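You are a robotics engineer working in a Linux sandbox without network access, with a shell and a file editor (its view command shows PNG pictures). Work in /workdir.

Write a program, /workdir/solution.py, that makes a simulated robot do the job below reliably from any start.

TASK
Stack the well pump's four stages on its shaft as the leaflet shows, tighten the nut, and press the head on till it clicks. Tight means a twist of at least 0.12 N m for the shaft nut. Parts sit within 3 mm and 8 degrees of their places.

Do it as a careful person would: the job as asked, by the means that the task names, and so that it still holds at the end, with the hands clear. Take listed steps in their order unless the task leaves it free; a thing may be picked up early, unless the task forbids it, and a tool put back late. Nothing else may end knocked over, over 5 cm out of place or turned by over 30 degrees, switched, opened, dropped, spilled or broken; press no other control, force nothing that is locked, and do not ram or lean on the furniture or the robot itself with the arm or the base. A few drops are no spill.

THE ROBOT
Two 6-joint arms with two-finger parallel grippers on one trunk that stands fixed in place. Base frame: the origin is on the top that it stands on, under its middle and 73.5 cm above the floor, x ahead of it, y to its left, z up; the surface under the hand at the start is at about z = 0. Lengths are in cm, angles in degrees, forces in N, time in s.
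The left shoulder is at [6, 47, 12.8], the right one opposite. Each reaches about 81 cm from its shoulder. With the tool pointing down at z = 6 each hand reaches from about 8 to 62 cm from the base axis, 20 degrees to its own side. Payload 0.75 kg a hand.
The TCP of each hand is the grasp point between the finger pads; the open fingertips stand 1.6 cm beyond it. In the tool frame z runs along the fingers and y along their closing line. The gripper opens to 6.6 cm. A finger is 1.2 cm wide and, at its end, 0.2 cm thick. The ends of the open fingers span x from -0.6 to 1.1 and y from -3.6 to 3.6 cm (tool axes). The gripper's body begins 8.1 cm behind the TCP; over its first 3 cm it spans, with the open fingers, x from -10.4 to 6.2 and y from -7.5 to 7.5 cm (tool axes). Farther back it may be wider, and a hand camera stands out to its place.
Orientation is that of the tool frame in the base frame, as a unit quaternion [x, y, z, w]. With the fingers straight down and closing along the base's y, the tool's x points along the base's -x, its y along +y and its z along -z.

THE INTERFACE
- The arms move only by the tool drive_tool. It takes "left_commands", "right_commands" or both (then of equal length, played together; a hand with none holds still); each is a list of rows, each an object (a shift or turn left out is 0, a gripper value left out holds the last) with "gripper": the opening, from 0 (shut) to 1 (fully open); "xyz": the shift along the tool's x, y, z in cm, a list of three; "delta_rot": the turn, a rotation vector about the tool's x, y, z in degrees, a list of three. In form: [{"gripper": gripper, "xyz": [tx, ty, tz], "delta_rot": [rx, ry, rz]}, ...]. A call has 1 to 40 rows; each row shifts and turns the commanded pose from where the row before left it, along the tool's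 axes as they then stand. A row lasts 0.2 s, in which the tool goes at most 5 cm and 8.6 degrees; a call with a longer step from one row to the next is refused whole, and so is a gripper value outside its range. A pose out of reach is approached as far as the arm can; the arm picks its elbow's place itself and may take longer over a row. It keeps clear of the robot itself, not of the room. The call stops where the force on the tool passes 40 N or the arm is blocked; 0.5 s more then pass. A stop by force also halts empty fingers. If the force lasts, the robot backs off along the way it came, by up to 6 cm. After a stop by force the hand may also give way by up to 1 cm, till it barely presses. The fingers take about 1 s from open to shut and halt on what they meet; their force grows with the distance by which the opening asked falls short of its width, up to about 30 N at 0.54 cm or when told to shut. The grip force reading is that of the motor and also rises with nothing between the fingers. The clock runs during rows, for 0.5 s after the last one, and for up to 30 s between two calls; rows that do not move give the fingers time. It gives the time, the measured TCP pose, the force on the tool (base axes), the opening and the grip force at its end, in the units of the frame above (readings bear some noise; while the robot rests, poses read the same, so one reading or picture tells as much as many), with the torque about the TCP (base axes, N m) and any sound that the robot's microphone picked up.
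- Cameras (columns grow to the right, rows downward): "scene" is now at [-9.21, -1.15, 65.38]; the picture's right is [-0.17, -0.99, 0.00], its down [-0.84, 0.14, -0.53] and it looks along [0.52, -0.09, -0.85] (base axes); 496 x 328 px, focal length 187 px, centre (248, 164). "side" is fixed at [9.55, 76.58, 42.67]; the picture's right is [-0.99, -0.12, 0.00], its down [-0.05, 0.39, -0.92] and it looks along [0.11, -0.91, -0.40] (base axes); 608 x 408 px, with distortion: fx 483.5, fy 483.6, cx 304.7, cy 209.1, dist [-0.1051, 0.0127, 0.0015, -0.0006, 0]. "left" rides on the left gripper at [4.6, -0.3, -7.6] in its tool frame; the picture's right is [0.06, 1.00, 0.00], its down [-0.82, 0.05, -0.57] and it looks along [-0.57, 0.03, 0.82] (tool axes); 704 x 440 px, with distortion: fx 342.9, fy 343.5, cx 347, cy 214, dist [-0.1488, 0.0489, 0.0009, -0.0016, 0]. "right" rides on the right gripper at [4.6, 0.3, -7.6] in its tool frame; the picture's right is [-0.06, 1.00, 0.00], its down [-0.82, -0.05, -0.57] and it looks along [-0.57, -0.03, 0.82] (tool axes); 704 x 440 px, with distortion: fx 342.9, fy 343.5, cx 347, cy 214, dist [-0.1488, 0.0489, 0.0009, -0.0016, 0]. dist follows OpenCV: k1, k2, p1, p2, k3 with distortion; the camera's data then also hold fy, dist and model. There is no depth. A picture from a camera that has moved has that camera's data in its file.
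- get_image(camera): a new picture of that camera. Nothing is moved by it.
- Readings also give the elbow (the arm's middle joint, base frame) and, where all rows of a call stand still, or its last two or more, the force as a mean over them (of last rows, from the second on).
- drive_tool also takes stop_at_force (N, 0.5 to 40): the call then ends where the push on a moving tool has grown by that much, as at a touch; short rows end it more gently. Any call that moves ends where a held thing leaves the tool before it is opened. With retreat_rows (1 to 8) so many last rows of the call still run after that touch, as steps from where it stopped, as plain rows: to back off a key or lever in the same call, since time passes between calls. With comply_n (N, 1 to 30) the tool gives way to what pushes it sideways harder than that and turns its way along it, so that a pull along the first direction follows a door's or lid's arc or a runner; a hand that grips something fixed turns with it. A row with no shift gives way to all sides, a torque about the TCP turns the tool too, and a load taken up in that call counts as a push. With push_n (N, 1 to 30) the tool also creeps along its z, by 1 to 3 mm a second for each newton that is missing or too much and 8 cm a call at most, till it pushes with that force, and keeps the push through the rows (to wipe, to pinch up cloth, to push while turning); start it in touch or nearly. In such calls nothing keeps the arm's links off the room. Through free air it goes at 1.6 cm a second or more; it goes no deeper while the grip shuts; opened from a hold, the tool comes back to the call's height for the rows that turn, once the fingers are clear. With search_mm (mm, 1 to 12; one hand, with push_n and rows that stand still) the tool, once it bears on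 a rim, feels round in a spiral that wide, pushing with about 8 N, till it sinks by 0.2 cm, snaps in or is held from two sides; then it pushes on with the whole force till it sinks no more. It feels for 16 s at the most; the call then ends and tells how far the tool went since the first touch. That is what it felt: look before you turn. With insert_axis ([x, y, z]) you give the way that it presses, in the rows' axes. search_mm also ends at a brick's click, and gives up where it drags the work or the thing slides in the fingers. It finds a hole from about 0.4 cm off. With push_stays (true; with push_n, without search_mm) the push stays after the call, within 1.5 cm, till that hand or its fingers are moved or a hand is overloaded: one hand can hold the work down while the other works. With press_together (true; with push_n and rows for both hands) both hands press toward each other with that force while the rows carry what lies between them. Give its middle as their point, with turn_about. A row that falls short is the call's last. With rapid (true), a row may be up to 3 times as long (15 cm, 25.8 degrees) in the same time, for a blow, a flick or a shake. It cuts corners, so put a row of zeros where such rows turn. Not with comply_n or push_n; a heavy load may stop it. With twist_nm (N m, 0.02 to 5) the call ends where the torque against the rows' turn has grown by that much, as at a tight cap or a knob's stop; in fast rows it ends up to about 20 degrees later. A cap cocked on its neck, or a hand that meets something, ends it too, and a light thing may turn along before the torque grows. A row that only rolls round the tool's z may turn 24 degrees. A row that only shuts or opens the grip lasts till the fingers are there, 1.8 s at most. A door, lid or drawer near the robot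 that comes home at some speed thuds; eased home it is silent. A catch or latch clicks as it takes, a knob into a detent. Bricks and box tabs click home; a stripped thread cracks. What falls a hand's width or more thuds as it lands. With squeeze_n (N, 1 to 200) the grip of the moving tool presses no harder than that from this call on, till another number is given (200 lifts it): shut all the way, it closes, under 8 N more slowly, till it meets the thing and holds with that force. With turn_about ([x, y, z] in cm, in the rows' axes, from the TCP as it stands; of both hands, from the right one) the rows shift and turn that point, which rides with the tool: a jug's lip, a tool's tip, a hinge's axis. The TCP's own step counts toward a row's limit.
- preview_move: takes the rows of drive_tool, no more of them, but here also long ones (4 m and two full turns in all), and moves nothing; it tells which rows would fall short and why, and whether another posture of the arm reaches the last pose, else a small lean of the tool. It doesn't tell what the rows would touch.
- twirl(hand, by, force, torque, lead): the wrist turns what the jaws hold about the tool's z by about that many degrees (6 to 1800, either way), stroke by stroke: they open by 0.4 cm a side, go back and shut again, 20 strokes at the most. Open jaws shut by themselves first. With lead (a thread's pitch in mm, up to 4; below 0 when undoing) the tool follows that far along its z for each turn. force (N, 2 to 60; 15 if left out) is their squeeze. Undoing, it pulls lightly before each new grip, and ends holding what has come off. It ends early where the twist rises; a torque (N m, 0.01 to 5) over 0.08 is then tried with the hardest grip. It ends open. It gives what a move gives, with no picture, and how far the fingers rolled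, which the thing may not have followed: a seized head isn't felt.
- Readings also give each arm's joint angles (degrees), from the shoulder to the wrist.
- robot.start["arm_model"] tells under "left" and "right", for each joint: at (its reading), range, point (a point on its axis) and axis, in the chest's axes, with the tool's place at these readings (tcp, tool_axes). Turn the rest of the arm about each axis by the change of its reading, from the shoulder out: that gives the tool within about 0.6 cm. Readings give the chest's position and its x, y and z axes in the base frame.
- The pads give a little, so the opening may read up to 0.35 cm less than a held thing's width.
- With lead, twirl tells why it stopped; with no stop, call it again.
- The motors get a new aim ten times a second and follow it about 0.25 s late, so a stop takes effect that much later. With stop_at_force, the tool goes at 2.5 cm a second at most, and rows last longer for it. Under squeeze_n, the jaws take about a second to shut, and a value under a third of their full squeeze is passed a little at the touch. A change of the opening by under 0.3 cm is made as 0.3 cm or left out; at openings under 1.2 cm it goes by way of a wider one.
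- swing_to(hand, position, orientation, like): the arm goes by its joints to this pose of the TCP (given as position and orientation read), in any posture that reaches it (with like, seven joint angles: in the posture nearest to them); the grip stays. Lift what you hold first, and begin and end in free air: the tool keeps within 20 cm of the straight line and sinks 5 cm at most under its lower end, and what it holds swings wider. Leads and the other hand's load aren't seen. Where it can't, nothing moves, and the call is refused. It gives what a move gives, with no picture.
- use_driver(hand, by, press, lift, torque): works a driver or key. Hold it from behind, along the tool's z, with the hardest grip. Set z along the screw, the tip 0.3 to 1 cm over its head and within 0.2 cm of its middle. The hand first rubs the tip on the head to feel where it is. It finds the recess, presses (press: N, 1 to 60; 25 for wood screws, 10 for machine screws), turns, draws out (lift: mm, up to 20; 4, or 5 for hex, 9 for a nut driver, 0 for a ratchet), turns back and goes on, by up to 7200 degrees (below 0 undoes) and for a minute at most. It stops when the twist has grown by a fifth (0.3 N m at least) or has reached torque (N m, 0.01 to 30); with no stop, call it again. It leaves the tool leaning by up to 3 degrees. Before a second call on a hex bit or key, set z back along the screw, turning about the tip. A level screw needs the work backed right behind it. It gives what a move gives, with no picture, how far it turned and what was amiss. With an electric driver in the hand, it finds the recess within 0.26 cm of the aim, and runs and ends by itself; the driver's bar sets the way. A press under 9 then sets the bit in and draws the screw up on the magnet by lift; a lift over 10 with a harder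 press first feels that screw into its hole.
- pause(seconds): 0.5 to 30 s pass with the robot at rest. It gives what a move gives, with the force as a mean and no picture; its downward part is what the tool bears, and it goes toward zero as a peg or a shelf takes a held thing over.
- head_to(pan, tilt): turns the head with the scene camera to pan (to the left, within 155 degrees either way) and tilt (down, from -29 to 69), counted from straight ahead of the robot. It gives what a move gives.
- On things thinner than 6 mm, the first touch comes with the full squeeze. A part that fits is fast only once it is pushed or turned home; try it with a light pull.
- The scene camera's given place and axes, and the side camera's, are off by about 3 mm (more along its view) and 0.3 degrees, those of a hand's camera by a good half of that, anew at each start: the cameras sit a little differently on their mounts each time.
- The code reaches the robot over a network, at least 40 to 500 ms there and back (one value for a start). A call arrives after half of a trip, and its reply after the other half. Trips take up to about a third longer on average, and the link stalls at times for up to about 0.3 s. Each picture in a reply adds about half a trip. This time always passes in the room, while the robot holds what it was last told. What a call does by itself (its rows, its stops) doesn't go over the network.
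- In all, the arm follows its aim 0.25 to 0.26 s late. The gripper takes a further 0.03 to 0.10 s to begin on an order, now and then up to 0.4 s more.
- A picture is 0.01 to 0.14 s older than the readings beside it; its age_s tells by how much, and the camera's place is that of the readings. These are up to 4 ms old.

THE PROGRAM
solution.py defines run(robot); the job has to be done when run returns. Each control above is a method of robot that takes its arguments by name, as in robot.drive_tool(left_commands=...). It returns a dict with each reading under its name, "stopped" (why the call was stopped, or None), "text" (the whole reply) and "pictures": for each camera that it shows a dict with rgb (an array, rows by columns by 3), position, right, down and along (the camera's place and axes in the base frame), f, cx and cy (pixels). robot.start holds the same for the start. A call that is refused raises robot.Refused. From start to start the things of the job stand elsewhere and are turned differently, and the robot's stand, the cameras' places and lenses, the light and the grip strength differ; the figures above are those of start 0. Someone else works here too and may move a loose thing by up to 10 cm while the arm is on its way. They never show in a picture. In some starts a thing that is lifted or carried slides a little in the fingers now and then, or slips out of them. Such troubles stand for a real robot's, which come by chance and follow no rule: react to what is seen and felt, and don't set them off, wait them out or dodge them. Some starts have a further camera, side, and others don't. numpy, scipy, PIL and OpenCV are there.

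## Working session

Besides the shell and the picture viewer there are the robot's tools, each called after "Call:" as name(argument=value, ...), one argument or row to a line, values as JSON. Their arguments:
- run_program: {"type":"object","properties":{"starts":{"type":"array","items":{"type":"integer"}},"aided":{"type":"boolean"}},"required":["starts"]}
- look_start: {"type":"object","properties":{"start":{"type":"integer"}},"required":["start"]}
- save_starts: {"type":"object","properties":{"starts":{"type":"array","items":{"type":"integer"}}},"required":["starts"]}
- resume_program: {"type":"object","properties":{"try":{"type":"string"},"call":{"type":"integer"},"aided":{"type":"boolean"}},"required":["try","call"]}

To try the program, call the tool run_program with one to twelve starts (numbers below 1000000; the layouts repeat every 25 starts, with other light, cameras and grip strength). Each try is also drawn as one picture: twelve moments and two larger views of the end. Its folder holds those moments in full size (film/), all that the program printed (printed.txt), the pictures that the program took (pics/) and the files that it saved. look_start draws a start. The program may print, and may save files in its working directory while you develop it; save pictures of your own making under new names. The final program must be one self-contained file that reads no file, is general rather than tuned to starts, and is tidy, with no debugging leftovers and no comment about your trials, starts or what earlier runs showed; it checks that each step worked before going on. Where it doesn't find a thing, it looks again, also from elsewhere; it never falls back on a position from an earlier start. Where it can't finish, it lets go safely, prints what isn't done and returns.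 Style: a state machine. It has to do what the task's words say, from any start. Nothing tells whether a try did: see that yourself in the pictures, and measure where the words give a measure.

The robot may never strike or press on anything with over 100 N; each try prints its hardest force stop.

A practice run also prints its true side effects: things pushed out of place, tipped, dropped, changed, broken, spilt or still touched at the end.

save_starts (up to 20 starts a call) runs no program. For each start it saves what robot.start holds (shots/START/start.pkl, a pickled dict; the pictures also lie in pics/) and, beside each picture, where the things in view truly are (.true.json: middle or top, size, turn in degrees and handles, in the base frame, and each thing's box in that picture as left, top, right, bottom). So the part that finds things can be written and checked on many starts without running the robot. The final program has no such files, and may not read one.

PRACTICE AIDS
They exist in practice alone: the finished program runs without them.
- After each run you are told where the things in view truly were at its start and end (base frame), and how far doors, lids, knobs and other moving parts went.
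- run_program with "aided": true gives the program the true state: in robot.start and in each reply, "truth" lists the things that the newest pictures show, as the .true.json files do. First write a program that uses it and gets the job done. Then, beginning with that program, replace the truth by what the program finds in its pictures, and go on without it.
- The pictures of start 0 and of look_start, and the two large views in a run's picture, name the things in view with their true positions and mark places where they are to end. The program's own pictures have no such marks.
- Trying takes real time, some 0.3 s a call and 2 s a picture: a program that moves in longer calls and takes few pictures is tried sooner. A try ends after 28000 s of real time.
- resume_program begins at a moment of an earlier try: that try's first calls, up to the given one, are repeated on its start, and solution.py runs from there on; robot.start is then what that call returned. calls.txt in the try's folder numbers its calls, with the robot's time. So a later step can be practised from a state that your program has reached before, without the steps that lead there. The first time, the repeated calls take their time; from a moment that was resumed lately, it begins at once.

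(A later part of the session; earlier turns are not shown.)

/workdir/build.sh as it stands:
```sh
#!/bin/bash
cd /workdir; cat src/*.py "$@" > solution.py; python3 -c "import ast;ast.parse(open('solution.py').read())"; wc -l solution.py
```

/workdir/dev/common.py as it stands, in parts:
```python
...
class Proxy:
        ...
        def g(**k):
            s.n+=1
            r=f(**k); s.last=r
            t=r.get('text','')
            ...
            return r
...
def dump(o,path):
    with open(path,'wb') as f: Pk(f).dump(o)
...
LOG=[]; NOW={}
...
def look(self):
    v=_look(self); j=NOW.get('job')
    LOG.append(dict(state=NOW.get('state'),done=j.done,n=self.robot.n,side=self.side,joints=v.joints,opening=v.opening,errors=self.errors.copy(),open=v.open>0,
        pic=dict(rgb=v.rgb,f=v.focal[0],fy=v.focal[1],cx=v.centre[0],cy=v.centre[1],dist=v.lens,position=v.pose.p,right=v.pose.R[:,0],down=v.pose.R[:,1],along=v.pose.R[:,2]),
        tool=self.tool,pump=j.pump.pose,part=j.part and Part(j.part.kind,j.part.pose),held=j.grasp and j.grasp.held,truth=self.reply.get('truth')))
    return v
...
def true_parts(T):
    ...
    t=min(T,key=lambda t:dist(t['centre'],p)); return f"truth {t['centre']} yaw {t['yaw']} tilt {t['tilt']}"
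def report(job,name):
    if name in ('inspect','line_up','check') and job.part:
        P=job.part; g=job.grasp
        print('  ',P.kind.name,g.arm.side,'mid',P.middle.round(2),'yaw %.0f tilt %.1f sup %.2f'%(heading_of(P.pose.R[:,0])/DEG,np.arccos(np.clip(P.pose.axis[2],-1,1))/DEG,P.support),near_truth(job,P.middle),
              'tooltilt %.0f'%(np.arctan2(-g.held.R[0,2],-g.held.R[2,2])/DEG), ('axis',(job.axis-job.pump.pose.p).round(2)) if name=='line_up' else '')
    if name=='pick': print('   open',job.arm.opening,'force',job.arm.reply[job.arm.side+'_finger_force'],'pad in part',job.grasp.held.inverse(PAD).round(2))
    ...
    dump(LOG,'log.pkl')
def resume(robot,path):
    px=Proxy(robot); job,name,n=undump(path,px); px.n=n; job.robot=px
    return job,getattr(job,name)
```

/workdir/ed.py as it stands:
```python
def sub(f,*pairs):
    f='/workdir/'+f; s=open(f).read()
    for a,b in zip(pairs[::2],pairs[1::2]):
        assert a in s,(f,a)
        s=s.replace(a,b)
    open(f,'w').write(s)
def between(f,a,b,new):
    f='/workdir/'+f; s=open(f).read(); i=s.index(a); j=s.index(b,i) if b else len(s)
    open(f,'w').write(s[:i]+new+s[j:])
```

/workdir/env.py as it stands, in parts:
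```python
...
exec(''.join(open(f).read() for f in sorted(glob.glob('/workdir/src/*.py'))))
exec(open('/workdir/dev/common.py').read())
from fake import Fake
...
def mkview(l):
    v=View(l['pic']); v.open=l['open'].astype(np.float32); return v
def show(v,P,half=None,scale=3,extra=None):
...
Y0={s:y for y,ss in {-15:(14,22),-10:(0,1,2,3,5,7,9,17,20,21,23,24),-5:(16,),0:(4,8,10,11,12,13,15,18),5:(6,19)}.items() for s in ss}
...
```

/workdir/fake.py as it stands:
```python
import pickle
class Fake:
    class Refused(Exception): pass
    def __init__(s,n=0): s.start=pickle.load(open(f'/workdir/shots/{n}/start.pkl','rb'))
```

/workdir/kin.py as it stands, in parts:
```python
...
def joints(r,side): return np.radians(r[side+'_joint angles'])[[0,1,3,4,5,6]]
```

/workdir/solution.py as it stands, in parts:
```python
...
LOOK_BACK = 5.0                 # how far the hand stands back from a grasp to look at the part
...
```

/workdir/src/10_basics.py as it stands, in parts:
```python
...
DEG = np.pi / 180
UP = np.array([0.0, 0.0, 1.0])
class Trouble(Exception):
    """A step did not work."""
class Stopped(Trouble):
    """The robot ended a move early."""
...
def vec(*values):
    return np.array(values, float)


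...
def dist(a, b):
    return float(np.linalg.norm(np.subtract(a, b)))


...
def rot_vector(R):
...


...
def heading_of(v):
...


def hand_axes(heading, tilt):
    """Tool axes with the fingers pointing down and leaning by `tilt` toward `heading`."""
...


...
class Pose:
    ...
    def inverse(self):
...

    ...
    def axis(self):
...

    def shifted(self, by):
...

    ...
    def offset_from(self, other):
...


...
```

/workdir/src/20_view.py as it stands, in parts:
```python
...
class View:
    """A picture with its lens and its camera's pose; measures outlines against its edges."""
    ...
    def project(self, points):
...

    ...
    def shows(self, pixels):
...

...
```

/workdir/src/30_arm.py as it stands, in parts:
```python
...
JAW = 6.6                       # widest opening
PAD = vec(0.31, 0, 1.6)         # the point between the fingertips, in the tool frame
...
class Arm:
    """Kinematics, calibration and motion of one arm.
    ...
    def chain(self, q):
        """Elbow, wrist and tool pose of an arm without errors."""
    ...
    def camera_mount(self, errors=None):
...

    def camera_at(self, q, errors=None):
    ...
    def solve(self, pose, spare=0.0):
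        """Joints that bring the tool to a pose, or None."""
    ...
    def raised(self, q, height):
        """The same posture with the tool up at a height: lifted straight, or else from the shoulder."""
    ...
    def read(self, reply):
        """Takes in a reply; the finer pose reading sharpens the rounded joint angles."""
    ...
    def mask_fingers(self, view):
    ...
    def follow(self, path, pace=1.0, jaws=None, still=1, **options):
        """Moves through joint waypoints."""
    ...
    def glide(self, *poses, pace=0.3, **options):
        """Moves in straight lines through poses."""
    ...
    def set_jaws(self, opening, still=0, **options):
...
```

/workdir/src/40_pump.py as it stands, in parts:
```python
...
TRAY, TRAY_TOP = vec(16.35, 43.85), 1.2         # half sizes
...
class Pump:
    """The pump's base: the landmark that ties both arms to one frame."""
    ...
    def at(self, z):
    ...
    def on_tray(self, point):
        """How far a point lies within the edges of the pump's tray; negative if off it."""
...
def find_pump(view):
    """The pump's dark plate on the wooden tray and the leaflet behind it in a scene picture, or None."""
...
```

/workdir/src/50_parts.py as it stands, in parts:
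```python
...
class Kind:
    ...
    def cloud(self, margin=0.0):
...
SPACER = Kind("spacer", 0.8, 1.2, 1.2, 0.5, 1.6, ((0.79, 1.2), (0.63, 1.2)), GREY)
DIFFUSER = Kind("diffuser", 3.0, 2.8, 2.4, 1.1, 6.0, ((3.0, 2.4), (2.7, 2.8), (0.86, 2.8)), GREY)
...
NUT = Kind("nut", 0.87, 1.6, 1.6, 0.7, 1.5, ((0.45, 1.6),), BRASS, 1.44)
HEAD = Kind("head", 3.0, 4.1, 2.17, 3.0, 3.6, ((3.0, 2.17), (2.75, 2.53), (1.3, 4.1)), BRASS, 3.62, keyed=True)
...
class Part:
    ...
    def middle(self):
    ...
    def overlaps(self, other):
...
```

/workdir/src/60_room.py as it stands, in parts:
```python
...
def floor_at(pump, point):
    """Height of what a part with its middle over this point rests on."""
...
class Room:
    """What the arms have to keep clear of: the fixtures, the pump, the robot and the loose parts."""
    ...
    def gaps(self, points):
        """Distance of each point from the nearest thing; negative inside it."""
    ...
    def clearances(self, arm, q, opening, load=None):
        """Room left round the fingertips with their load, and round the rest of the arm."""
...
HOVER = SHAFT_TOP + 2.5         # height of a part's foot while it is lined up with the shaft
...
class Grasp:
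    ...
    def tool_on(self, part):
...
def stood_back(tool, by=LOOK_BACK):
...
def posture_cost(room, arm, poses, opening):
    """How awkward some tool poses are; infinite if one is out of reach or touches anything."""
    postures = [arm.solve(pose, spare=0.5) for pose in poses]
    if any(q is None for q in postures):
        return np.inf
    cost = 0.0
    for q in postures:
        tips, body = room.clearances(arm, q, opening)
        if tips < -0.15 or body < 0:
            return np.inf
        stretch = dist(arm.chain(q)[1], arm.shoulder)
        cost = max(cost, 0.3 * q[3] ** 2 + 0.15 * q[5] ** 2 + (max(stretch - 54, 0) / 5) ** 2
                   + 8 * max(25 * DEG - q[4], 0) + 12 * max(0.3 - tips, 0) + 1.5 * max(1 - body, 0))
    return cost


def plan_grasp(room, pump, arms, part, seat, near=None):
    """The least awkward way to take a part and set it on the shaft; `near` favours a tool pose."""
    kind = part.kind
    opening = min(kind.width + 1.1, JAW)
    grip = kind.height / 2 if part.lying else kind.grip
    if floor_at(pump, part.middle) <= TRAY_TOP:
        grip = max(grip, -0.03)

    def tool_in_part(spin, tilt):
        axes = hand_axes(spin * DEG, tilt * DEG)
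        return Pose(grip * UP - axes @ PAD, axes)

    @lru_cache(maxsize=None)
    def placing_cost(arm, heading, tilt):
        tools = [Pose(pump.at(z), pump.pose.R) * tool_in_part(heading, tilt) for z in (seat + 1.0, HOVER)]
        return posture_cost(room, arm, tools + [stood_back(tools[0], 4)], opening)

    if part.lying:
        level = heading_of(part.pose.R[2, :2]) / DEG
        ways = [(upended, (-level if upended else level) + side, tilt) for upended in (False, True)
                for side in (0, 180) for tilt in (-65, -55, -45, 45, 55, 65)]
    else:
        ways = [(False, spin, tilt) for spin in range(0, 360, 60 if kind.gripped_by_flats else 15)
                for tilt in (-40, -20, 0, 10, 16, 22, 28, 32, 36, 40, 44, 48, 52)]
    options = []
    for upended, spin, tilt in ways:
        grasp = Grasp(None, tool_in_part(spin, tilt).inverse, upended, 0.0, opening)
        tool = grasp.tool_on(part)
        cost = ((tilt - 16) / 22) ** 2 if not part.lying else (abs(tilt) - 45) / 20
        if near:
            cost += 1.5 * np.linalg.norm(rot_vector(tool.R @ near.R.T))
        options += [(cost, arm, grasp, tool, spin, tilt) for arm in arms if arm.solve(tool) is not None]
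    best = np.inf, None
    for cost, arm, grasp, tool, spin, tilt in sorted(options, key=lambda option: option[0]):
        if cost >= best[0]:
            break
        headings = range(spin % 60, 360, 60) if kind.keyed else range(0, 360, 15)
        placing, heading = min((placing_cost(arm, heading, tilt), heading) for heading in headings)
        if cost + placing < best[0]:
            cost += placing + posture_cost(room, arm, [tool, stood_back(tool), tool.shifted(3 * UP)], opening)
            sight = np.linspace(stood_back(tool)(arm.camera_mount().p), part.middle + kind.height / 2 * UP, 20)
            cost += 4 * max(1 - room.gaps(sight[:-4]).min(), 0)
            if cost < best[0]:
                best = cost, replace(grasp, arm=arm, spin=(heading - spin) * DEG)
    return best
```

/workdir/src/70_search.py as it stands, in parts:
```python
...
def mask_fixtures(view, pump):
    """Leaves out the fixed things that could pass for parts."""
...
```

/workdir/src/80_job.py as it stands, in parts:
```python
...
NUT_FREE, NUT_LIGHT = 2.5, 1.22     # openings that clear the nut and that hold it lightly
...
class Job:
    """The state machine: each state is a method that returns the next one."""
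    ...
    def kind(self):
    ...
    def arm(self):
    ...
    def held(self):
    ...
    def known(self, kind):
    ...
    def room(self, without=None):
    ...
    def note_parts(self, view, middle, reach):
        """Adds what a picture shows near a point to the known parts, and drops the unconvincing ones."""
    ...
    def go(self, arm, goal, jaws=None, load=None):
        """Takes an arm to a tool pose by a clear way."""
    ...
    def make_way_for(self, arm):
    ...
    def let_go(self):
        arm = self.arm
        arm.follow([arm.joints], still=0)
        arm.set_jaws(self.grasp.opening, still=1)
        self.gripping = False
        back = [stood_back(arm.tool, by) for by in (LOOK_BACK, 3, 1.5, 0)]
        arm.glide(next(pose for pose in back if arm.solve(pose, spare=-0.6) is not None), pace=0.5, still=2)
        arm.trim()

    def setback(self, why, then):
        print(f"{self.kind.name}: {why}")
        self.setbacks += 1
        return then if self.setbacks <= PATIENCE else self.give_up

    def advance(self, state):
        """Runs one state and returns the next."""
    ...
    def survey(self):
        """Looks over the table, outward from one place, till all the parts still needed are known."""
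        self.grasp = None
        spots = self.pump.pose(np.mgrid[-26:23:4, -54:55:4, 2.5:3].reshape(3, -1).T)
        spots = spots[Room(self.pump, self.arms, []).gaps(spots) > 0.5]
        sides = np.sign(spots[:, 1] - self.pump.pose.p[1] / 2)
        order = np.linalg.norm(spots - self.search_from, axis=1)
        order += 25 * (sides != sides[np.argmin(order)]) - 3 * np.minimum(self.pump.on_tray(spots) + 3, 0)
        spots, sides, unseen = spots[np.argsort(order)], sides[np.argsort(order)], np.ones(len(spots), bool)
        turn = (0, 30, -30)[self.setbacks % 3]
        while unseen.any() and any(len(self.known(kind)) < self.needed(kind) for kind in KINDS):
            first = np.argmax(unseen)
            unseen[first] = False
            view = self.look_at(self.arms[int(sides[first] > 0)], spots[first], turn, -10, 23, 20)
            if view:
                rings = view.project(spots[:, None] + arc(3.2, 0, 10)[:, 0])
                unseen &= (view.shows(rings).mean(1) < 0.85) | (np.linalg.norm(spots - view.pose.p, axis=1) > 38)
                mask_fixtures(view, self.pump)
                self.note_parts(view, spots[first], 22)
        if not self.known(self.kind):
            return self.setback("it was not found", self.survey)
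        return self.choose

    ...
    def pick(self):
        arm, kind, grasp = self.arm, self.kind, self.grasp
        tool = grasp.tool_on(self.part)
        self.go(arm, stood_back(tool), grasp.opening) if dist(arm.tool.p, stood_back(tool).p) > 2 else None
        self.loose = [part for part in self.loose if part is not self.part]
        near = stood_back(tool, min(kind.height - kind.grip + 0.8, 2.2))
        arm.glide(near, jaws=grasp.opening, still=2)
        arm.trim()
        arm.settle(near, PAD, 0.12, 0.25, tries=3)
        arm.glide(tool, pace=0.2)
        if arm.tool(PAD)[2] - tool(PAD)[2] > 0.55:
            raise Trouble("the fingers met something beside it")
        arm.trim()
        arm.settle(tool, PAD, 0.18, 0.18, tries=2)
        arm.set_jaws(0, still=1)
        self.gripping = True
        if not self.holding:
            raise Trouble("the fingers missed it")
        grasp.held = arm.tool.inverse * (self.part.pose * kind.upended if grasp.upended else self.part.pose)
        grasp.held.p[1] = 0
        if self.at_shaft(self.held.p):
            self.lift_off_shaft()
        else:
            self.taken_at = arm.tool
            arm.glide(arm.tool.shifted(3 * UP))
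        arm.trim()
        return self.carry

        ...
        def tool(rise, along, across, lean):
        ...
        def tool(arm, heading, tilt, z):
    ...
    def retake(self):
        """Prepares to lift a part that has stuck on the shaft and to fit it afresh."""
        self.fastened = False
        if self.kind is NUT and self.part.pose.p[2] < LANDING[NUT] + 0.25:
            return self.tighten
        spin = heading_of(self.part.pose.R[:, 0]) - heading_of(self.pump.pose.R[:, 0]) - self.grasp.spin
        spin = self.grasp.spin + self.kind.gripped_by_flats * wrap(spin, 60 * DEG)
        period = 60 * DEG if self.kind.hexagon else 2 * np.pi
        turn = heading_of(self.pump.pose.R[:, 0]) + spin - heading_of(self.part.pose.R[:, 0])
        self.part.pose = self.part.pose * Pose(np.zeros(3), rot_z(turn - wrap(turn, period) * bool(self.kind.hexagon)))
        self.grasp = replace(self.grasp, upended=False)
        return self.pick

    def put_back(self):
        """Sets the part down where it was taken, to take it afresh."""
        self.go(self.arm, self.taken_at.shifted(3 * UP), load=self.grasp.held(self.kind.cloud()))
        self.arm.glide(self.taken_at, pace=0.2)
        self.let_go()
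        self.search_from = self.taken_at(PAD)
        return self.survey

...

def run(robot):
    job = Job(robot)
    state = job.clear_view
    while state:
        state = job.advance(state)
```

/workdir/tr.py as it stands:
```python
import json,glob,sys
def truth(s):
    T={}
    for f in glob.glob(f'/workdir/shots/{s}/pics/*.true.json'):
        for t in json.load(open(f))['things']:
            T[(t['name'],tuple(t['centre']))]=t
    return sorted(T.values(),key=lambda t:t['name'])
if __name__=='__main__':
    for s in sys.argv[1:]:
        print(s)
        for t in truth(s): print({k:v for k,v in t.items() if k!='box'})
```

```bash
cd /workdir; python3 - <<'E'
from ed import *
between('src/80_job.py','''        spin = heading_of(self.part.pose.R[:, 0]) - heading_of(self.pump''','''    def put_back''','''        _, grasp = plan_grasp(self.room(), self.pump, self.arms, self.part, self.seat, self.arm.tool)
        if grasp is None:
            raise Trouble("it cannot be taken off again")
        self.grasp = grasp
        self.make_way_for(self.arm)
        self.go(self.arm, stood_back(grasp.tool_on(self.part)), JAW)
        return self.pick

''')
sub('src/80_job.py','''        self.go(arm, stood_back(tool), grasp.opening) if dist(arm.tool.p, stood_back(tool).p) > 2 else None
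''','',
'''        back = [stood_back(arm.tool, by) for by in (LOOK_BACK, 3, 1.5, 0)]
        arm.glide(next(pose for pose in back if arm.solve(pose, spare=-0.6) is not None), pace=0.5, still=2)
''','''        if arm.solve(stood_back(arm.tool)) is None:
            arm.follow([arm.raised(arm.joints, arm.tool.p[2] + LOOK_BACK)], 0.5, still=2)
        else:
            arm.glide(stood_back(arm.tool), pace=0.5, still=2)
''',
'''        arm = self.arm
        spin = heading_of(arm.tool.R[:, 1]) - np.pi / 2
        arm.set_jaws(NUT_FREE)
        arm.glide(stood_back(arm.tool, 1.5))
''','''        spin = heading_of(self.arm.tool.R[:, 1]) - np.pi / 2
        self.let_go()
''',
'''        order += 25 * (sides != sides[np.argmin(order)]) - 3 * np.minimum(self.pump.on_tray(spots) + 3, 0)
''','''        order += 60 * (sides != sides[np.argmin(order)]) + 150 * (self.pump.on_tray(spots) < -3)
''',
'''print(f"{self.kind.name}: {why}")''','''print(f"Step {self.done + 1}, {self.kind.name}: {why}")''')
E
cat > dry.py <<'E'
"""kinematic dry run: arms follow exactly; vision stubbed"""
exec(open('/workdir/env.py').read())
class Dry(Fake):
    def __init__(s,n):
        Fake.__init__(s,n); s.t=0; s.n=0; s.last=s.start; s.strokes=0
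def dry_drive(self,aims,jaws=None,**o):
    last=self.chain(self.aim)[2]; job=self.robot.job
    for a in aims:
        p=self.chain(a)[2]; d=p.offset_from(last); last=p
        assert np.linalg.norm(d[:3])<=5 and (np.linalg.norm(d[3:])<=8.6*DEG or NOW['state'] in('tighten','torque_up')),('long row',d)
    roll=np.abs(aims[-1]-self.aim)[:5].max()<1e-9 and len(aims)>3 and abs(aims[-1]-self.aim)[5]>0.5
    if roll: self.joints=self.joints+(aims[-1]-self.aim); self.target=self.joints
    else: self.joints=self.target.copy()
    self.aim=aims[-1].copy()
    self.robot.t+=0.5+0.2*len(aims); self.robot.n+=1
    if jaws is not None: self.opening=max(np.ravel(jaws)[-1],job.kind.width-0.2)
    if NOW['state']=='press': self.heard='snap'
    if 'twist_nm' in o:
        self.robot.strokes+=1
        if self.robot.strokes>7: raise Stopped('torque')
    return self.reply
Arm.drive=dry_drive
Arm.rest=lambda self:None
def dry_look(self):
    self.robot.pics+=1; v=View(self.robot.start['pictures'][self.side],self.camera_at(self.joints)); v.joints,v.opening=self.joints,self.opening; self.mask_fingers(v); return v
Arm.look=dry_look
def ok(self,*a): self.score=0.9
Part.locate=Part.locate_held=Part.refine=Part.slide=ok
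Pump.find_tip=lambda self,*a:self.pose.p
def sight(self,arm,*a): arm.sightings.append(0)
Pump.sight=sight
def ff(self,v): self.finger_fit=1
Arm.find_fingers=ff
def find_parts(view,pump,room,middle,reach):
    if NOW['state']!='survey': return []
    return [Part(p.kind,p.pose,0.7) for p in TRUE if dist(p.middle,view.pose.p)<42 and dist(p.middle[:2],middle[:2])<reach and view.shows(view.project(p.pose(p.kind.cloud()))).mean()>0.75]
def find_on_shaft(view,pump,kind,seat): return Part(kind,Pose(pump.at(17.7 if kind is NUT and not job.fastened else seat)))
import builtins
if __name__=='__main__':
  for s in map(int,sys.argv[1:]):
    TRUE=true_parts(truth(s)); y0=Y0[s%25]; R=Dry(s); R.pics=0; job=Job(R); R.job=job; t0=time.time()
    if not any(p.kind is HEAD for p in TRUE): TRUE.append(Part(HEAD,Pose(vec(35.2+18,y0-28,0.6)) if s in(10,11) else Pose(vec(35.2+12,y0-38,1.2))))
    p=find_pump(View(R.start['pictures']['scene'])); P=Pose(vec(35.2,y0,0)); job.pump=Pump(P,P*p.pose.inverse*p.leaflet)
    Job.seek_pump=lambda self:self.calibrate
    state=job.clear_view; out=[]; _p=builtins.print; print=lambda *a,**k:None
    while state:
        if state.__name__=='choose' and not job.known(job.kind): out.append(job.kind.name[:3]+':none'); state=job.next_part; continue
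        try:
            name=NOW['state']=state.__name__; n=R.pics; sb=job.setbacks; state=state()
            if name=='survey': out.append(f'survey{R.pics-n}({len(job.loose)}/{len(TRUE)})')
            if name=='pick': g=job.grasp; out.append(f"{job.kind.name[:1]}{g.arm.side[0]}{np.arctan2(-g.held.R[0,2],-g.held.R[2,2])/DEG:.0f}")
            if name=='tighten': out.append('T%s%.0f'%(job.arm.side[0],np.arccos(-job.arm.tool.axis[2])/DEG))
            if job.setbacks>sb: raise Trouble('setback')
        except Trouble as t:
            out.append(f'!!{name}:{job.kind.name}:{t}{job.part.middle.round(1)}'); state=job.next_part
    print=_p; print(s,y0,' '.join(out),'sim %.0f calls %d pics %d cpu %.0f'%(R.t,R.n,R.pics,time.time()-t0),flush=True)
E
export OMP_NUM_THREADS=1; (python3 dry.py 0 1 2 3 4 5 6 7 8 9 10 11 12 > /tmp/d1 2>&1 &  python3 dry.py 13 14 15 16 17 18 19 20 21 22 23 24 > /tmp/d2 2>&1; wait); cat /tmp/d1 /tmp/d2
```

```text
0 -10 survey23(17/17) ir32 sr32 dl36 ir32 sr10 dr22 ir16 sr36 dr10 ir32 sl36 dr-0 br36 sr16 wl32 nr16 Tr0 hr16 sim 716 calls 360 pics 87 cpu 19
1 -10 survey24(17/17) ir32 sr28 dr32 ir32 sl36 dr22 ir16 !!choose:spacer:setback[52.6 -1.3  0.6] dr16 ir32 spa:none dr16 bl36 sr16 wl32 nr16 Tr0 hr16 sim 663 calls 328 pics 82 cpu 25
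2 -10 survey22(17/17) ir32 sr32 dl36 ir32 sr10 dr22 ir16 sl36 dr16 ir32 sr65 dr10 bl36 sr16 wl32 nr16 Tr0 hr16 sim 727 calls 361 pics 86 cpu 28
3 -10 survey25(17/17) ir32 sr32 dr32 ir32 sr16 dr22 ir16 sl-55 dr16 ir32 sr36 dr16 bl36 sr16 wl32 nr16 Tr0 hr16 sim 720 calls 362 pics 89 cpu 26
4 0 survey25(17/17) ir36 sl32 dr32 il22 sl22 dr22 il22 sl22 dr22 il22 sl22 dr22 bl22 sr22 wl16 nr22 Tr5 hr28 sim 768 calls 368 pics 89 cpu 24
5 -10 survey25(17/17) ir32 sr32 dr32 ir32 sr16 dr22 ir16 sr32 dr10 ir32 sl36 dr0 br40 sr16 wl32 nr16 Tr0 hr16 sim 704 calls 360 pics 89 cpu 20
6 5 survey22(17/17) ir36 sl32 dl36 il22 sl16 dl22 il16 sl16 dr28 il16 sl28 dr28 bl36 sr32 wl10 nl16 Tl0 hr32 sim 723 calls 360 pics 86 cpu 19
7 -10 survey23(17/17) ir32 sr32 dl40 ir32 sr32 dr22 ir16 sr32 dr16 ir32 sl36 dr16 br40 sr16 wl32 nr55 Tr0 hr16 sim 715 calls 360 pics 87 cpu 18
8 0 survey25(17/17) ir36 sl32 dr32 il22 sr22 dr22 il22 sl22 dr22 il22 sl28 dr22 bl22 sr22 wl16 nr22 Tr5 hr28 sim 763 calls 368 pics 89 cpu 24
9 -10 survey37(16/17) ir32 sr32 dr32 ir32 sr28 dr22 ir16 sr-65 dr16 ir32 sl36 dif:none bl36 sr16 wl32 nr16 Tr0 hr16 sim 720 calls 356 pics 98 cpu 23
10 0 survey19(17/17) ir36 sl32 dl36 il22 sl22 dl28 il22 sl22 dr22 il22 sl28 dr22 bl22 sr22 wl16 nr22 Tr5 hr28 sim 721 calls 358 pics 83 cpu 26
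11 0 survey22(17/17) ir36 sl32 dl36 il22 sl22 dr28 il22 sl22 dr22 il22 sl22 dr28 bl16 sr22 wl16 nr22 Tr5 hr28 sim 741 calls 363 pics 86 cpu 24
12 0 survey37(16/16) ir36 sl32 dl32 il22 sl22 dr22 il22 sl22 dr22 il22 sl22 dr16 bl22 sr22 was:none nr22 Tr5 hr22 sim 751 calls 366 pics 98 cpu 20
13 0 survey25(17/17) ir36 sl32 dl36 il22 sl22 dl28 il22 sl22 dr22 il22 sl22 dr22 bl22 sr22 wl16 nr22 Tr5 hr28 sim 738 calls 364 pics 89 cpu 19
14 -15 survey25(17/17) ir32 sr32 dr32 ir32 sr16 dr22 ir16 sl-55 dr16 ir16 sr48 dr32 bl55 sr16 wr36 nr16 Tr0 hr16 sim 719 calls 360 pics 89 cpu 27
15 0 survey25(17/17) ir36 sr32 dr32 il22 sl22 dl28 il22 sl22 dr22 il22 sl22 dr22 bl22 sr28 wl16 nr22 Tr5 hr28 sim 748 calls 364 pics 89 cpu 26
16 -5 survey24(17/17) ir32 sl32 dl36 il28 sr16 dr22 il28 sr16 dr16 il28 sr28 dr16 bl28 sr16 wl22 nr16 Tr0 hr22 sim 737 calls 365 pics 88 cpu 24
17 -10 survey21(17/17) ir32 sr32 dl40 ir32 sr32 dr22 ir16 sr36 dr16 ir32 sl36 dr16 bl36 sr16 wl32 nr16 Tr0 hr16 sim 712 calls 360 pics 85 cpu 23
18 0 survey25(17/17) ir36 sr32 dl36 il22 sr22 dr28 il22 sl22 dr22 il22 sl22 dr22 bl22 sr22 wl16 nr22 Tr5 hr28 sim 750 calls 366 pics 89 cpu 22
19 5 survey21(17/17) ir36 sr32 dl32 il22 sl16 dl22 il16 sl16 dr28 il16 sl22 dr28 bl10 sr28 wl10 nl16 Tl0 hr32 sim 718 calls 359 pics 85 cpu 20
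20 -10 survey37(16/17) ir32 sr32 dr32 ir32 sr16 dr22 ir16 sl36 dr16 ir32 spa:none dr10 bl36 sr16 wl32 nr16 Tr0 hr16 sim 733 calls 359 pics 98 cpu 20
21 -10 survey37(16/17) ir32 sr32 dr32 ir32 sr16 dr22 ir16 sr0 dr10 ir32 sr36 dif:none br36 sr16 wl32 nr22 Tr0 hr16 sim 706 calls 354 pics 98 cpu 24
22 -15 survey25(17/17) ir32 sr32 dr32 ir32 sr16 dr22 ir16 sr22 dr16 ir16 sr44 dr40 br32 sr16 wr36 nr10 Tr0 hr16 sim 686 calls 356 pics 89 cpu 29
23 -10 survey24(17/17) ir32 sr32 dr32 ir32 sr16 dr22 ir16 sr-65 dr16 ir32 sl36 dr16 bl36 sr16 wl32 nr55 Tr0 hr16 sim 721 calls 361 pics 88 cpu 24
24 -10 survey23(17/17) ir32 sr32 dr32 ir32 sr22 dr22 ir16 sr16 dr16 ir32 sl36 dr16 bl36 sr16 wl32 nr16 Tr0 hr16 sim 712 calls 360 pics 87 cpu 21
```

```bash
cd /workdir; cat > t1.py <<'E'
exec(open('/workdir/env.py').read())
for s in (9,20,21,1):
    T=true_parts(truth(s)); y0=Y0[s]
    print(s,[(p.kind.name[:3],p.middle.round(1).tolist()) for p in T if p.kind in(SPACER,DIFFUSER)])
s=1; T=true_parts(truth(s)); p=find_pump(View(Fake(s).start['pictures']['scene'])); P=Pose(vec(35.2,-10,0)); pump=Pump(P,P*p.pose.inverse*p.leaflet)
for part in [t for t in T if t.kind is SPACER and t.middle[2]<1]:
    room=Room(pump,arms,[t for t in T if t is not part and t.kind is SPACER]); print(part.middle,part.pose.axis)
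    for arm in arms:
      for tilt in (-20,0,16,22,28,36,44,52):
        out=[]
        for h in range(-90,91,15):
            ax=hand_axes(h*DEG,tilt*DEG); tool=Pose(part.middle*vec(1,1,0)+0.5*UP-ax@PAD,ax); q=arm.solve(tool,0.5)
            if q is not None: c=room.clearances(arm,q,2.7); out.append('%d:%.1f/%.1f%s'%(h,*c,'' if arm.solve(stood_back(tool),0.5) is not None else 'x'))
        if out: print(arm.side,tilt,*out)
E
python3 t1.py
```

```text
9 [('dif', [24.7, -6.3, 2.6]), ('dif', [19.9, -18.6, 2.6]), ('dif', [35.1, -26.7, 2.6]), ('dif', [34.4, -50.0, 2.6]), ('spa', [46.9, 3.5, 1.8]), ('spa', [53.6, -5.6, 0.8]), ('spa', [48.8, -0.6, 1.8]), ('spa', [50.2, 22.7, 1.8])]
20 [('dif', [22.1, -28.9, 2.6]), ('dif', [20.7, -15.4, 2.6]), ('dif', [49.0, -40.9, 2.6]), ('dif', [42.8, -32.3, 2.6]), ('spa', [51.1, -14.7, 1.8]), ('spa', [43.0, 11.2, 1.8]), ('spa', [50.0, 1.9, 1.8]), ('spa', [34.4, 28.5, 1.8])]
21 [('dif', [19.6, -9.6, 2.6]), ('dif', [24.4, -47.9, 2.6]), ('dif', [43.6, -45.2, 2.6]), ('dif', [35.6, -28.2, 2.6]), ('spa', [43.1, -5.5, 1.8]), ('spa', [41.4, 5.3, 1.8]), ('spa', [49.7, -20.1, 1.8]), ('spa', [41.0, 13.7, 1.8])]
1 [('dif', [19.8, -6.2, 2.6]), ('dif', [21.2, -18.0, 2.6]), ('dif', [40.9, -43.2, 2.6]), ('dif', [31.2, -48.1, 2.6]), ('spa', [47.9, 8.3, 1.8]), ('spa', [47.0, -4.8, 1.8]), ('spa', [52.6, -1.3, 0.6]), ('spa', [52.8, 17.1, 0.6])]
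[52.6 -1.3  0.6] [0. 0. 1.]
right 22 15:-0.2/1.2 30:-0.4/1.8 45:-0.6/1.7 60:-0.7/0.8
right 28 0:-0.1/-0.3 15:-0.3/0.8 30:-0.4/1.5 45:-0.6/1.5 60:-0.7/1.3 75:-0.7/0.1 90:-0.7/-1.7
right 36 0:-0.2/-0.4 15:-0.3/-0.3 30:-0.6/0.5 45:-0.6/1.1 60:-0.7/1.1 75:-0.8/-0.2 90:-0.7/-2.2
right 44 0:-0.4/-0.5 15:-0.4/-2.4 30:-0.7/-0.8 45:-0.7/0.7 60:-0.7/0.3 75:-0.8/-0.6 90:-0.7/-2.7
right 52 -15:-0.6/-0.6 0:-0.4/-0.6 15:-0.6/-1.9 30:-0.7/-1.6 60:-0.8/-0.6 75:-0.8/-1.1 90:-0.8/-3.4
left 28 -75:-0.7/0.1 -60:-0.7/1.3 -45:-0.6/1.5 -30:-0.4/1.5
left 36 -90:-0.7/-2.1 -75:-0.8/-0.2 -60:-0.7/1.1 -45:-0.6/1.1 -30:-0.6/1.1 -15:-0.3/0.9
left 44 -90:-0.7/-2.7 -75:-0.8/-0.6 -60:-0.7/-0.3 -45:-0.7/0.7 -30:-0.7/0.6 -15:-0.4/0.4 0:-0.4/0.3
left 52 -90:-0.8/-3.3 -75:-0.8/-1.0 -60:-0.8/-1.3 -30:-0.7/-0.6 -15:-0.6/-0.6 0:-0.4/-0.6
[52.8 17.1  0.6] [0. 0. 1.]
left -20 45:-0.3/1.0x 60:-0.4/1.7 75:-0.4/1.7 90:-0.5/1.7
left 0 -90:-0.5/1.4 -75:-0.5/2.0 -60:-0.5/-0.1 -45:-0.3/-1.5 -30:-0.1/-1.4 -15:0.1/-0.6 0:0.5/2.0 15:0.1/1.2 30:-0.1/0.3 45:-0.3/0.7 60:-0.5/0.9 75:-0.5/0.4 90:-0.5/2.0
left 16 -90:-0.5/2.0 -75:-0.6/2.0 -60:-0.5/2.0 -45:-0.4/1.8 -30:-0.3/2.0 -15:-0.0/1.9 0:0.3/2.0 15:-0.0/2.0 30:-0.3/2.0 45:-0.4/1.1 60:-0.5/0.9 75:-0.6/0.2x
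left 22 -90:-0.5/1.8 -75:-0.6/1.8 -60:-0.5/1.8 -45:-0.4/1.8 -30:-0.4/1.8 -15:-0.0/1.8 0:0.1/1.8 15:-0.0/1.8 30:-0.4/1.8 45:-0.4/1.8 60:-0.5/1.0 75:-0.6/0.1x
left 28 -90:-0.5/1.5 -75:-0.6/1.5 -60:-0.5/1.5 -45:-0.4/1.5 -30:-0.4/1.5 -15:-0.1/1.5 0:-0.0/1.5 15:-0.1/1.5 30:-0.4/1.5 45:-0.4/1.5 60:-0.5/1.1
left 36 -90:-0.6/1.1 -75:-0.6/1.1 -60:-0.6/1.1 -45:-0.6/1.1 -30:-0.5/1.1 -15:-0.2/1.1 0:-0.1/1.1 15:-0.2/1.1 30:-0.5/1.1 45:-0.6/1.1 60:-0.6/1.1
left 44 -90:-0.7/0.7 -75:-0.7/0.7 -60:-0.7/0.7 -45:-0.7/0.7 -15:-0.4/0.7 0:-0.2/0.7 15:-0.4/0.7 30:-0.5/0.2 45:-0.7/0.6 60:-0.7/-0.3x
left 52 -90:-0.7/-0.3 -75:-0.8/-0.6 -60:-0.8/-0.6 -45:-0.7/-0.6 -15:-0.6/-0.6 0:-0.4/-0.6 15:-0.6/-0.6 30:-0.6/-0.7 45:-0.7/-0.6 60:-0.8/-0.9x
```

```bash
cd /workdir; python3 - <<'E'
from ed import *
between('src/60_room.py','def plan_grasp',None,'''def plan_grasp(room, pump, arms, part, seat, near=None):
    """The least awkward way to take a part and set it on the shaft; `near` favours a tool pose."""
    kind = part.kind
    opening = min(kind.width + 1.1, JAW)

    def tool_in_part(spin, tilt, grip):
        axes = hand_axes(spin * DEG, tilt * DEG)
        return Pose(grip * UP - axes @ PAD, axes)

    @lru_cache(maxsize=None)
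    def placing_cost(arm, heading, tilt, grip):
        tools = [Pose(pump.at(z), pump.pose.R) * tool_in_part(heading, tilt, grip) for z in (seat + 1.0, HOVER)]
        return posture_cost(room, arm, tools + [stood_back(tools[0], 4)], opening)

    if part.lying:
        level = heading_of(part.pose.R[2, :2]) / DEG
        ways = [(3 + (abs(tilt) - 45) / 20, upended, (-level if upended else level) + side, tilt, kind.height / 2)
                for upended in (False, True) for side in (0, 180) for tilt in (-65, -55, -45, 45, 55, 65)]
    else:
        grip = kind.grip if floor_at(pump, part.middle) > TRAY_TOP else max(kind.grip, -0.03)
        ways = [(((tilt - 16) / 22) ** 2 + 7 * higher, False, spin, tilt, grip + higher)
                for spin in range(0, 360, 60 if kind.gripped_by_flats else 15)
                for tilt in (-40, -20, 0, 10, 16, 22, 28, 32, 36, 40, 44, 48, 52)
                for higher in ((0, 0.3) if kind.rolls else (0,))]
    options = []
    for cost, upended, spin, tilt, grip in ways:
        grasp = Grasp(None, tool_in_part(spin, tilt, grip).inverse, upended, 0.0, opening)
        tool = grasp.tool_on(part)
        if near:
            cost += 1.5 * np.linalg.norm(rot_vector(tool.R @ near.R.T))
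        options += [(cost, arm, grasp, tool, spin, tilt, grip) for arm in arms if arm.solve(tool) is not None]
    best = np.inf, None
    for cost, arm, grasp, tool, spin, tilt, grip in sorted(options, key=lambda option: option[0]):
        if cost >= best[0]:
            break
        headings = range(spin % 60, 360, 60) if kind.keyed else range(0, 360, 15)
        placing, heading = min((placing_cost(arm, heading, tilt, grip), heading) for heading in headings)
        if cost + placing < best[0]:
            cost += placing + posture_cost(room, arm, [tool, stood_back(tool), tool.shifted(3 * UP)], opening)
            sight = np.linspace(stood_back(tool)(arm.camera_mount().p), part.middle + kind.height / 2 * UP, 20)
            cost += 4 * max(1 - room.gaps(sight[:-4]).min(), 0)
            if cost < best[0]:
                best = cost, replace(grasp, arm=arm, spin=(heading - spin) * DEG)
    return best


''')
sub('src/60_room.py','tips < -0.15 or','tips < -0.3 or')
sub('src/80_job.py','''                unseen &= (view.shows(rings).mean(1) < 0.85) | (np.linalg.norm(spots - view.pose.p, axis=1) > 38)
                mask_fixtures(view, self.pump)
                self.note_parts(view, spots[first], 22)''','''                unseen &= ((view.shows(rings).mean(1) < 0.85) | (np.linalg.norm(spots - view.pose.p, axis=1) > 38)
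                           | (np.linalg.norm(spots - spots[first], axis=1) > 21))
                mask_fixtures(view, self.pump)
                self.note_parts(view, spots[first], 24)''')
sub('dev/common.py','''pump=j.pump.pose,part''','''pump=j.pump.pose,leaflet=j.pump.leaflet,part''',
'''rgb=v.rgb,''','''rgb=v.rgb,''')
between('dev/common.py','def report','def resume','''def report(job,name,nxt):
    P=job.part; g=job.grasp
    if name=='survey': print('   ',' '.join('%s%s(%.1f,%.1f,%.1f)%.2f'%(p.kind.name[:3],'L'*int(p.lying),*p.middle,p.score) for p in job.loose),'looks',sum(l['state']=='survey' for l in LOG))
    if name=='calibrate': print('   pump',job.pump.pose.p.round(2),[(len(a.sightings),(a.errors[:6]/DEG).round(1),a.errors[6:9].round(1)) for a in job.arms])
    if not g or not P: return
    if name in ('inspect','line_up','check'):
        print('  ',P.kind.name,g.arm.side,'mid',P.middle.round(2),'yaw %.0f lean %.1f sc %.2f'%(heading_of(P.pose.R[:,0])/DEG,P.lean/DEG,P.score),
              'tooltilt %.0f'%(np.arctan2(-g.held.R[0,2],-g.held.R[2,2])/DEG), *(('axis',(job.axis-job.pump.pose.p).round(2),'pad',g.held.inverse(PAD).round(2)) if name=='line_up' else ('rise %.2f'%(P.pose.p[2]-job.seat),) if name=='check' else ()))
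    if name=='pick': print('   open',job.arm.opening,'force',job.arm.reply[job.arm.side+'_finger_force'],'pad in part',g.held.inverse(PAD).round(2))
def spy(cls,name,after):
    f=getattr(cls,name)
    def g(self,*a,**k):
        try: return f(self,*a,**k)
        finally: after(self,*a,**k)
    g.__name__=name; setattr(cls,name,g)
def foot(): j=NOW['job']; return (j.held.p-j.axis).round(2)
spy(Arm,'glide',lambda s,*a,**k: NOW['state'] in('lower','hang_washer') and print('    %s'%('g' if len(a)<4 else 'WIGGLE'),foot(),s.opening))
spy(Arm,'push',lambda s,q,p,f: print('    push',f.round(1),foot(),'lean %.1f'%(np.arccos(NOW['job'].held.axis[2])/DEG),s.heard))
_rest=Arm.rest
def rest(s):
    if NOW.get('state')!='clear_view': print('    before rest: M',s.reply[s.side+'_moment'],'F',s.reply[s.side+'_ft_force'],'q5 %.1f'%(s.joints[5]/DEG),s.opening)
    _rest(s)
Arm.rest=rest
spy(Arm,'roll',lambda s,a,*r,**k: a>0 and print('    roll',(s.tool(PAD*UP)-NOW['job'].axis).round(2),'q5 %.0f'%(s.joints[5]/DEG),s.opening,s.reply[s.side+'_finger_force'],s.reply[s.side+'_moment']))
def dev_loop(job,state,stop=lambda job,name:False):
    NOW['job']=job; t0=time.time(); short=[]; _sb=Job.setback
    def sb(s,why,then): short.append('%d%s/%s: %s'%(s.done,s.kind.name[:3],NOW['state'],str(why)[:70])); return _sb(s,why,then)
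    Job.setback=sb
    try:
        while state:
            name=state.__name__; NOW['state']=name
            for a in job.arms: a.reply={k:v for k,v in a.reply.items() if k!='pictures'}
            if name in('choose','lower','hang_washer','tighten','torque_up','recover','survey','pick'): dump((job,name,job.robot.n),'ck_%04d_%s_%d.pkl'%(job.robot.n,name,job.done))
            if stop(job,name): break
            print('[%d] t=%.0f real=%.0f %s %d'%(job.robot.n,job.robot.last.get('t',0),time.time()-t0,name,job.done))
            state=job.advance(state); report(job,name,state)
    except Exception: print(traceback.format_exc()[-900:])
    for l in LOG: l['pic']['rgb']=cv2.imencode('.png',l['pic']['rgb'])[1]; l['open']=np.packbits(l['open'])
    dump(LOG,'log.pkl'); print('END done',job.done,'real %.0f'%(time.time()-t0),short)
''')
sub('env.py','''    v=View(l['pic']); v.open=l['open'].astype(np.float32); return v''','''    if l['pic']['rgb'].ndim<3: l['pic']['rgb']=cv2.imdecode(l['pic']['rgb'],1); l['open']=np.unpackbits(l['open']).reshape(440,704)
    v=View(l['pic']); v.open=l['open'].astype(np.float32); return v''')
open('dev/f.py','w').write('''def run(robot):
    job=Job(Proxy(robot)); dev_loop(job,job.clear_view)
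''')
E
sed -i '/^def run(robot):/,$!b' src/80_job.py; export OMP_NUM_THREADS=1; (python3 dry.py 1 2 3 9 > /tmp/d1 2>&1 &  python3 dry.py 14 20 21 23 > /tmp/d2 2>&1; wait); cat /tmp/d1 /tmp/d2; df -h /workdir | tail -1; du -sh runs
```

```text
Traceback (most recent call last):
  File "/workdir/dry.py", line 49, in <module>
    name=NOW['state']=state.__name__; n=R.pics; sb=job.setbacks; state=state()
                                                                       ~~~~~^^
  File "<string>", line 1473, in lower
  File "<string>", line 64, in g
  File "<string>", line 67, in <lambda>
  File "<string>", line 66, in foot
KeyError: 'job'
Traceback (most recent call last):
  File "/workdir/dry.py", line 49, in <module>
    name=NOW['state']=state.__name__; n=R.pics; sb=job.setbacks; state=state()
                                                                       ~~~~~^^
  File "<string>", line 1473, in lower
  File "<string>", line 64, in g
  File "<string>", line 67, in <lambda>
  File "<string>", line 66, in foot
KeyError: 'job'
/dev/vda        252G  2.5G   79G   4% /
855M	runs
```

```bash
cd /workdir; sed -i 's/R.job=job; t0/R.job=NOW["job"]=job; t0/' dry.py; export OMP_NUM_THREADS=1; (python3 dry.py 1 2 3 9 > /tmp/d1 2>&1 &  python3 dry.py 14 20 21 23 > /tmp/d2 2>&1; wait); cat /tmp/d1 /tmp/d2; wc -l src/*
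```

```text
1 -10 survey23(17/17) ir32 sr28 dr32 ir32 sl36 dr22 ir16 sl36 dr16 ir32 sr28 dr16 bl36 sr16 wl32 nr16 Tr0 hr16 sim 728 calls 362 pics 87 cpu 25
2 -10 survey23(17/17) ir32 sr32 dl36 ir32 sr10 dr22 ir16 sl36 dr16 ir32 sr65 dr10 bl36 sr16 wl32 nr16 Tr0 hr16 sim 731 calls 362 pics 87 cpu 22
3 -10 survey26(17/17) ir32 sr32 dr32 ir32 sr16 dr22 ir16 sr36 dr16 ir32 sl55 dr16 bl36 sr16 wl32 nr16 Tr0 hr16 sim 721 calls 363 pics 90 cpu 19
9 -10 survey38(16/17) ir32 sr32 dr32 ir32 sr28 dr22 ir16 sl36 dr16 ir32 sr-65 dif:none bl36 sr16 wl32 nr16 Tr0 hr16 sim 733 calls 359 pics 99 cpu 20
14 -15 survey25(17/17) ir32 sr32 dr32 ir32 sr16 dr22 ir16 sl44 dr16 ir16 sl55 dr32 bl55 sr16 wr36 nr16 Tr0 hr16 sim 726 calls 362 pics 89 cpu 22
20 -10 survey38(16/17) ir32 sr32 dr32 ir32 sr16 dr22 ir16 sl36 dr16 ir32 spa:none dr10 bl36 sr16 wl32 nr16 Tr0 hr16 sim 741 calls 360 pics 99 cpu 20
21 -10 survey38(16/17) ir32 sr32 dr32 ir32 sr16 dr22 ir16 sr0 dr16 ir32 sr36 dr10 br36 sr16 wl32 nr22 Tr0 hea:none sim 718 calls 358 pics 99 cpu 19
23 -10 survey23(17/17) ir32 sr32 dr32 ir32 sr16 dr22 ir16 sl36 dr16 ir32 sr-65 dr16 bl36 sr16 wl32 nr55 Tr0 hr16 sim 720 calls 360 pics 87 cpu 19
  162 src/10_basics.py
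  117 src/20_view.py
  305 src/30_arm.py
  122 src/40_pump.py
  171 src/50_parts.py
  194 src/60_room.py
  124 src/70_search.py
  478 src/80_job.py
 1673 total
```

```bash
cd /workdir; cat > t1.py <<'E'
exec(open('/workdir/env.py').read())
for s in (9,20,21):
    T=true_parts(truth(s))
    print(s,[(a.kind.name,a.middle.round(1),b.kind.name,b.middle.round(1)) for a in T for b in T if a is not b and a.overlaps(b)],[p.middle for p in T if p.kind is HEAD])
E
python3 t1.py; sed -i "s/if name=='survey': out.append(f'survey{R.pics-n}({len(job.loose)}\/{len(TRUE)})')/if name=='survey': out.append(f'survey{R.pics-n}({len(job.loose)}\/{len(TRUE)})'+str([(p.kind.name,p.middle.round(1)) for p in TRUE if all(dist(p.middle,q.middle)>.1 for q in job.loose)]))/" dry.py; python3 dry.py 9 20
```

```text
9 [] []
20 [] []
21 [] []
9 -10 survey38(16/17)[('diffuser', array([ 34.4, -50. ,   2.6]))] ir32 sr32 dr32 ir32 sr28 dr22 ir16 sl36 dr16 ir32 sr-65 dif:none bl36 sr16 wl32 nr16 Tr0 hr16 sim 733 calls 359 pics 99 cpu 22
20 -10 survey38(16/17)[('spacer', array([43. , 11.2,  1.8]))] ir32 sr32 dr32 ir32 sr16 dr22 ir16 sl36 dr16 ir32 spa:none dr10 bl36 sr16 wl32 nr16 Tr0 hr16 sim 741 calls 360 pics 99 cpu 17
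```

```bash
cd /workdir; ./build.sh dev/common.py dev/f.py
```

```text
1767 solution.py
```

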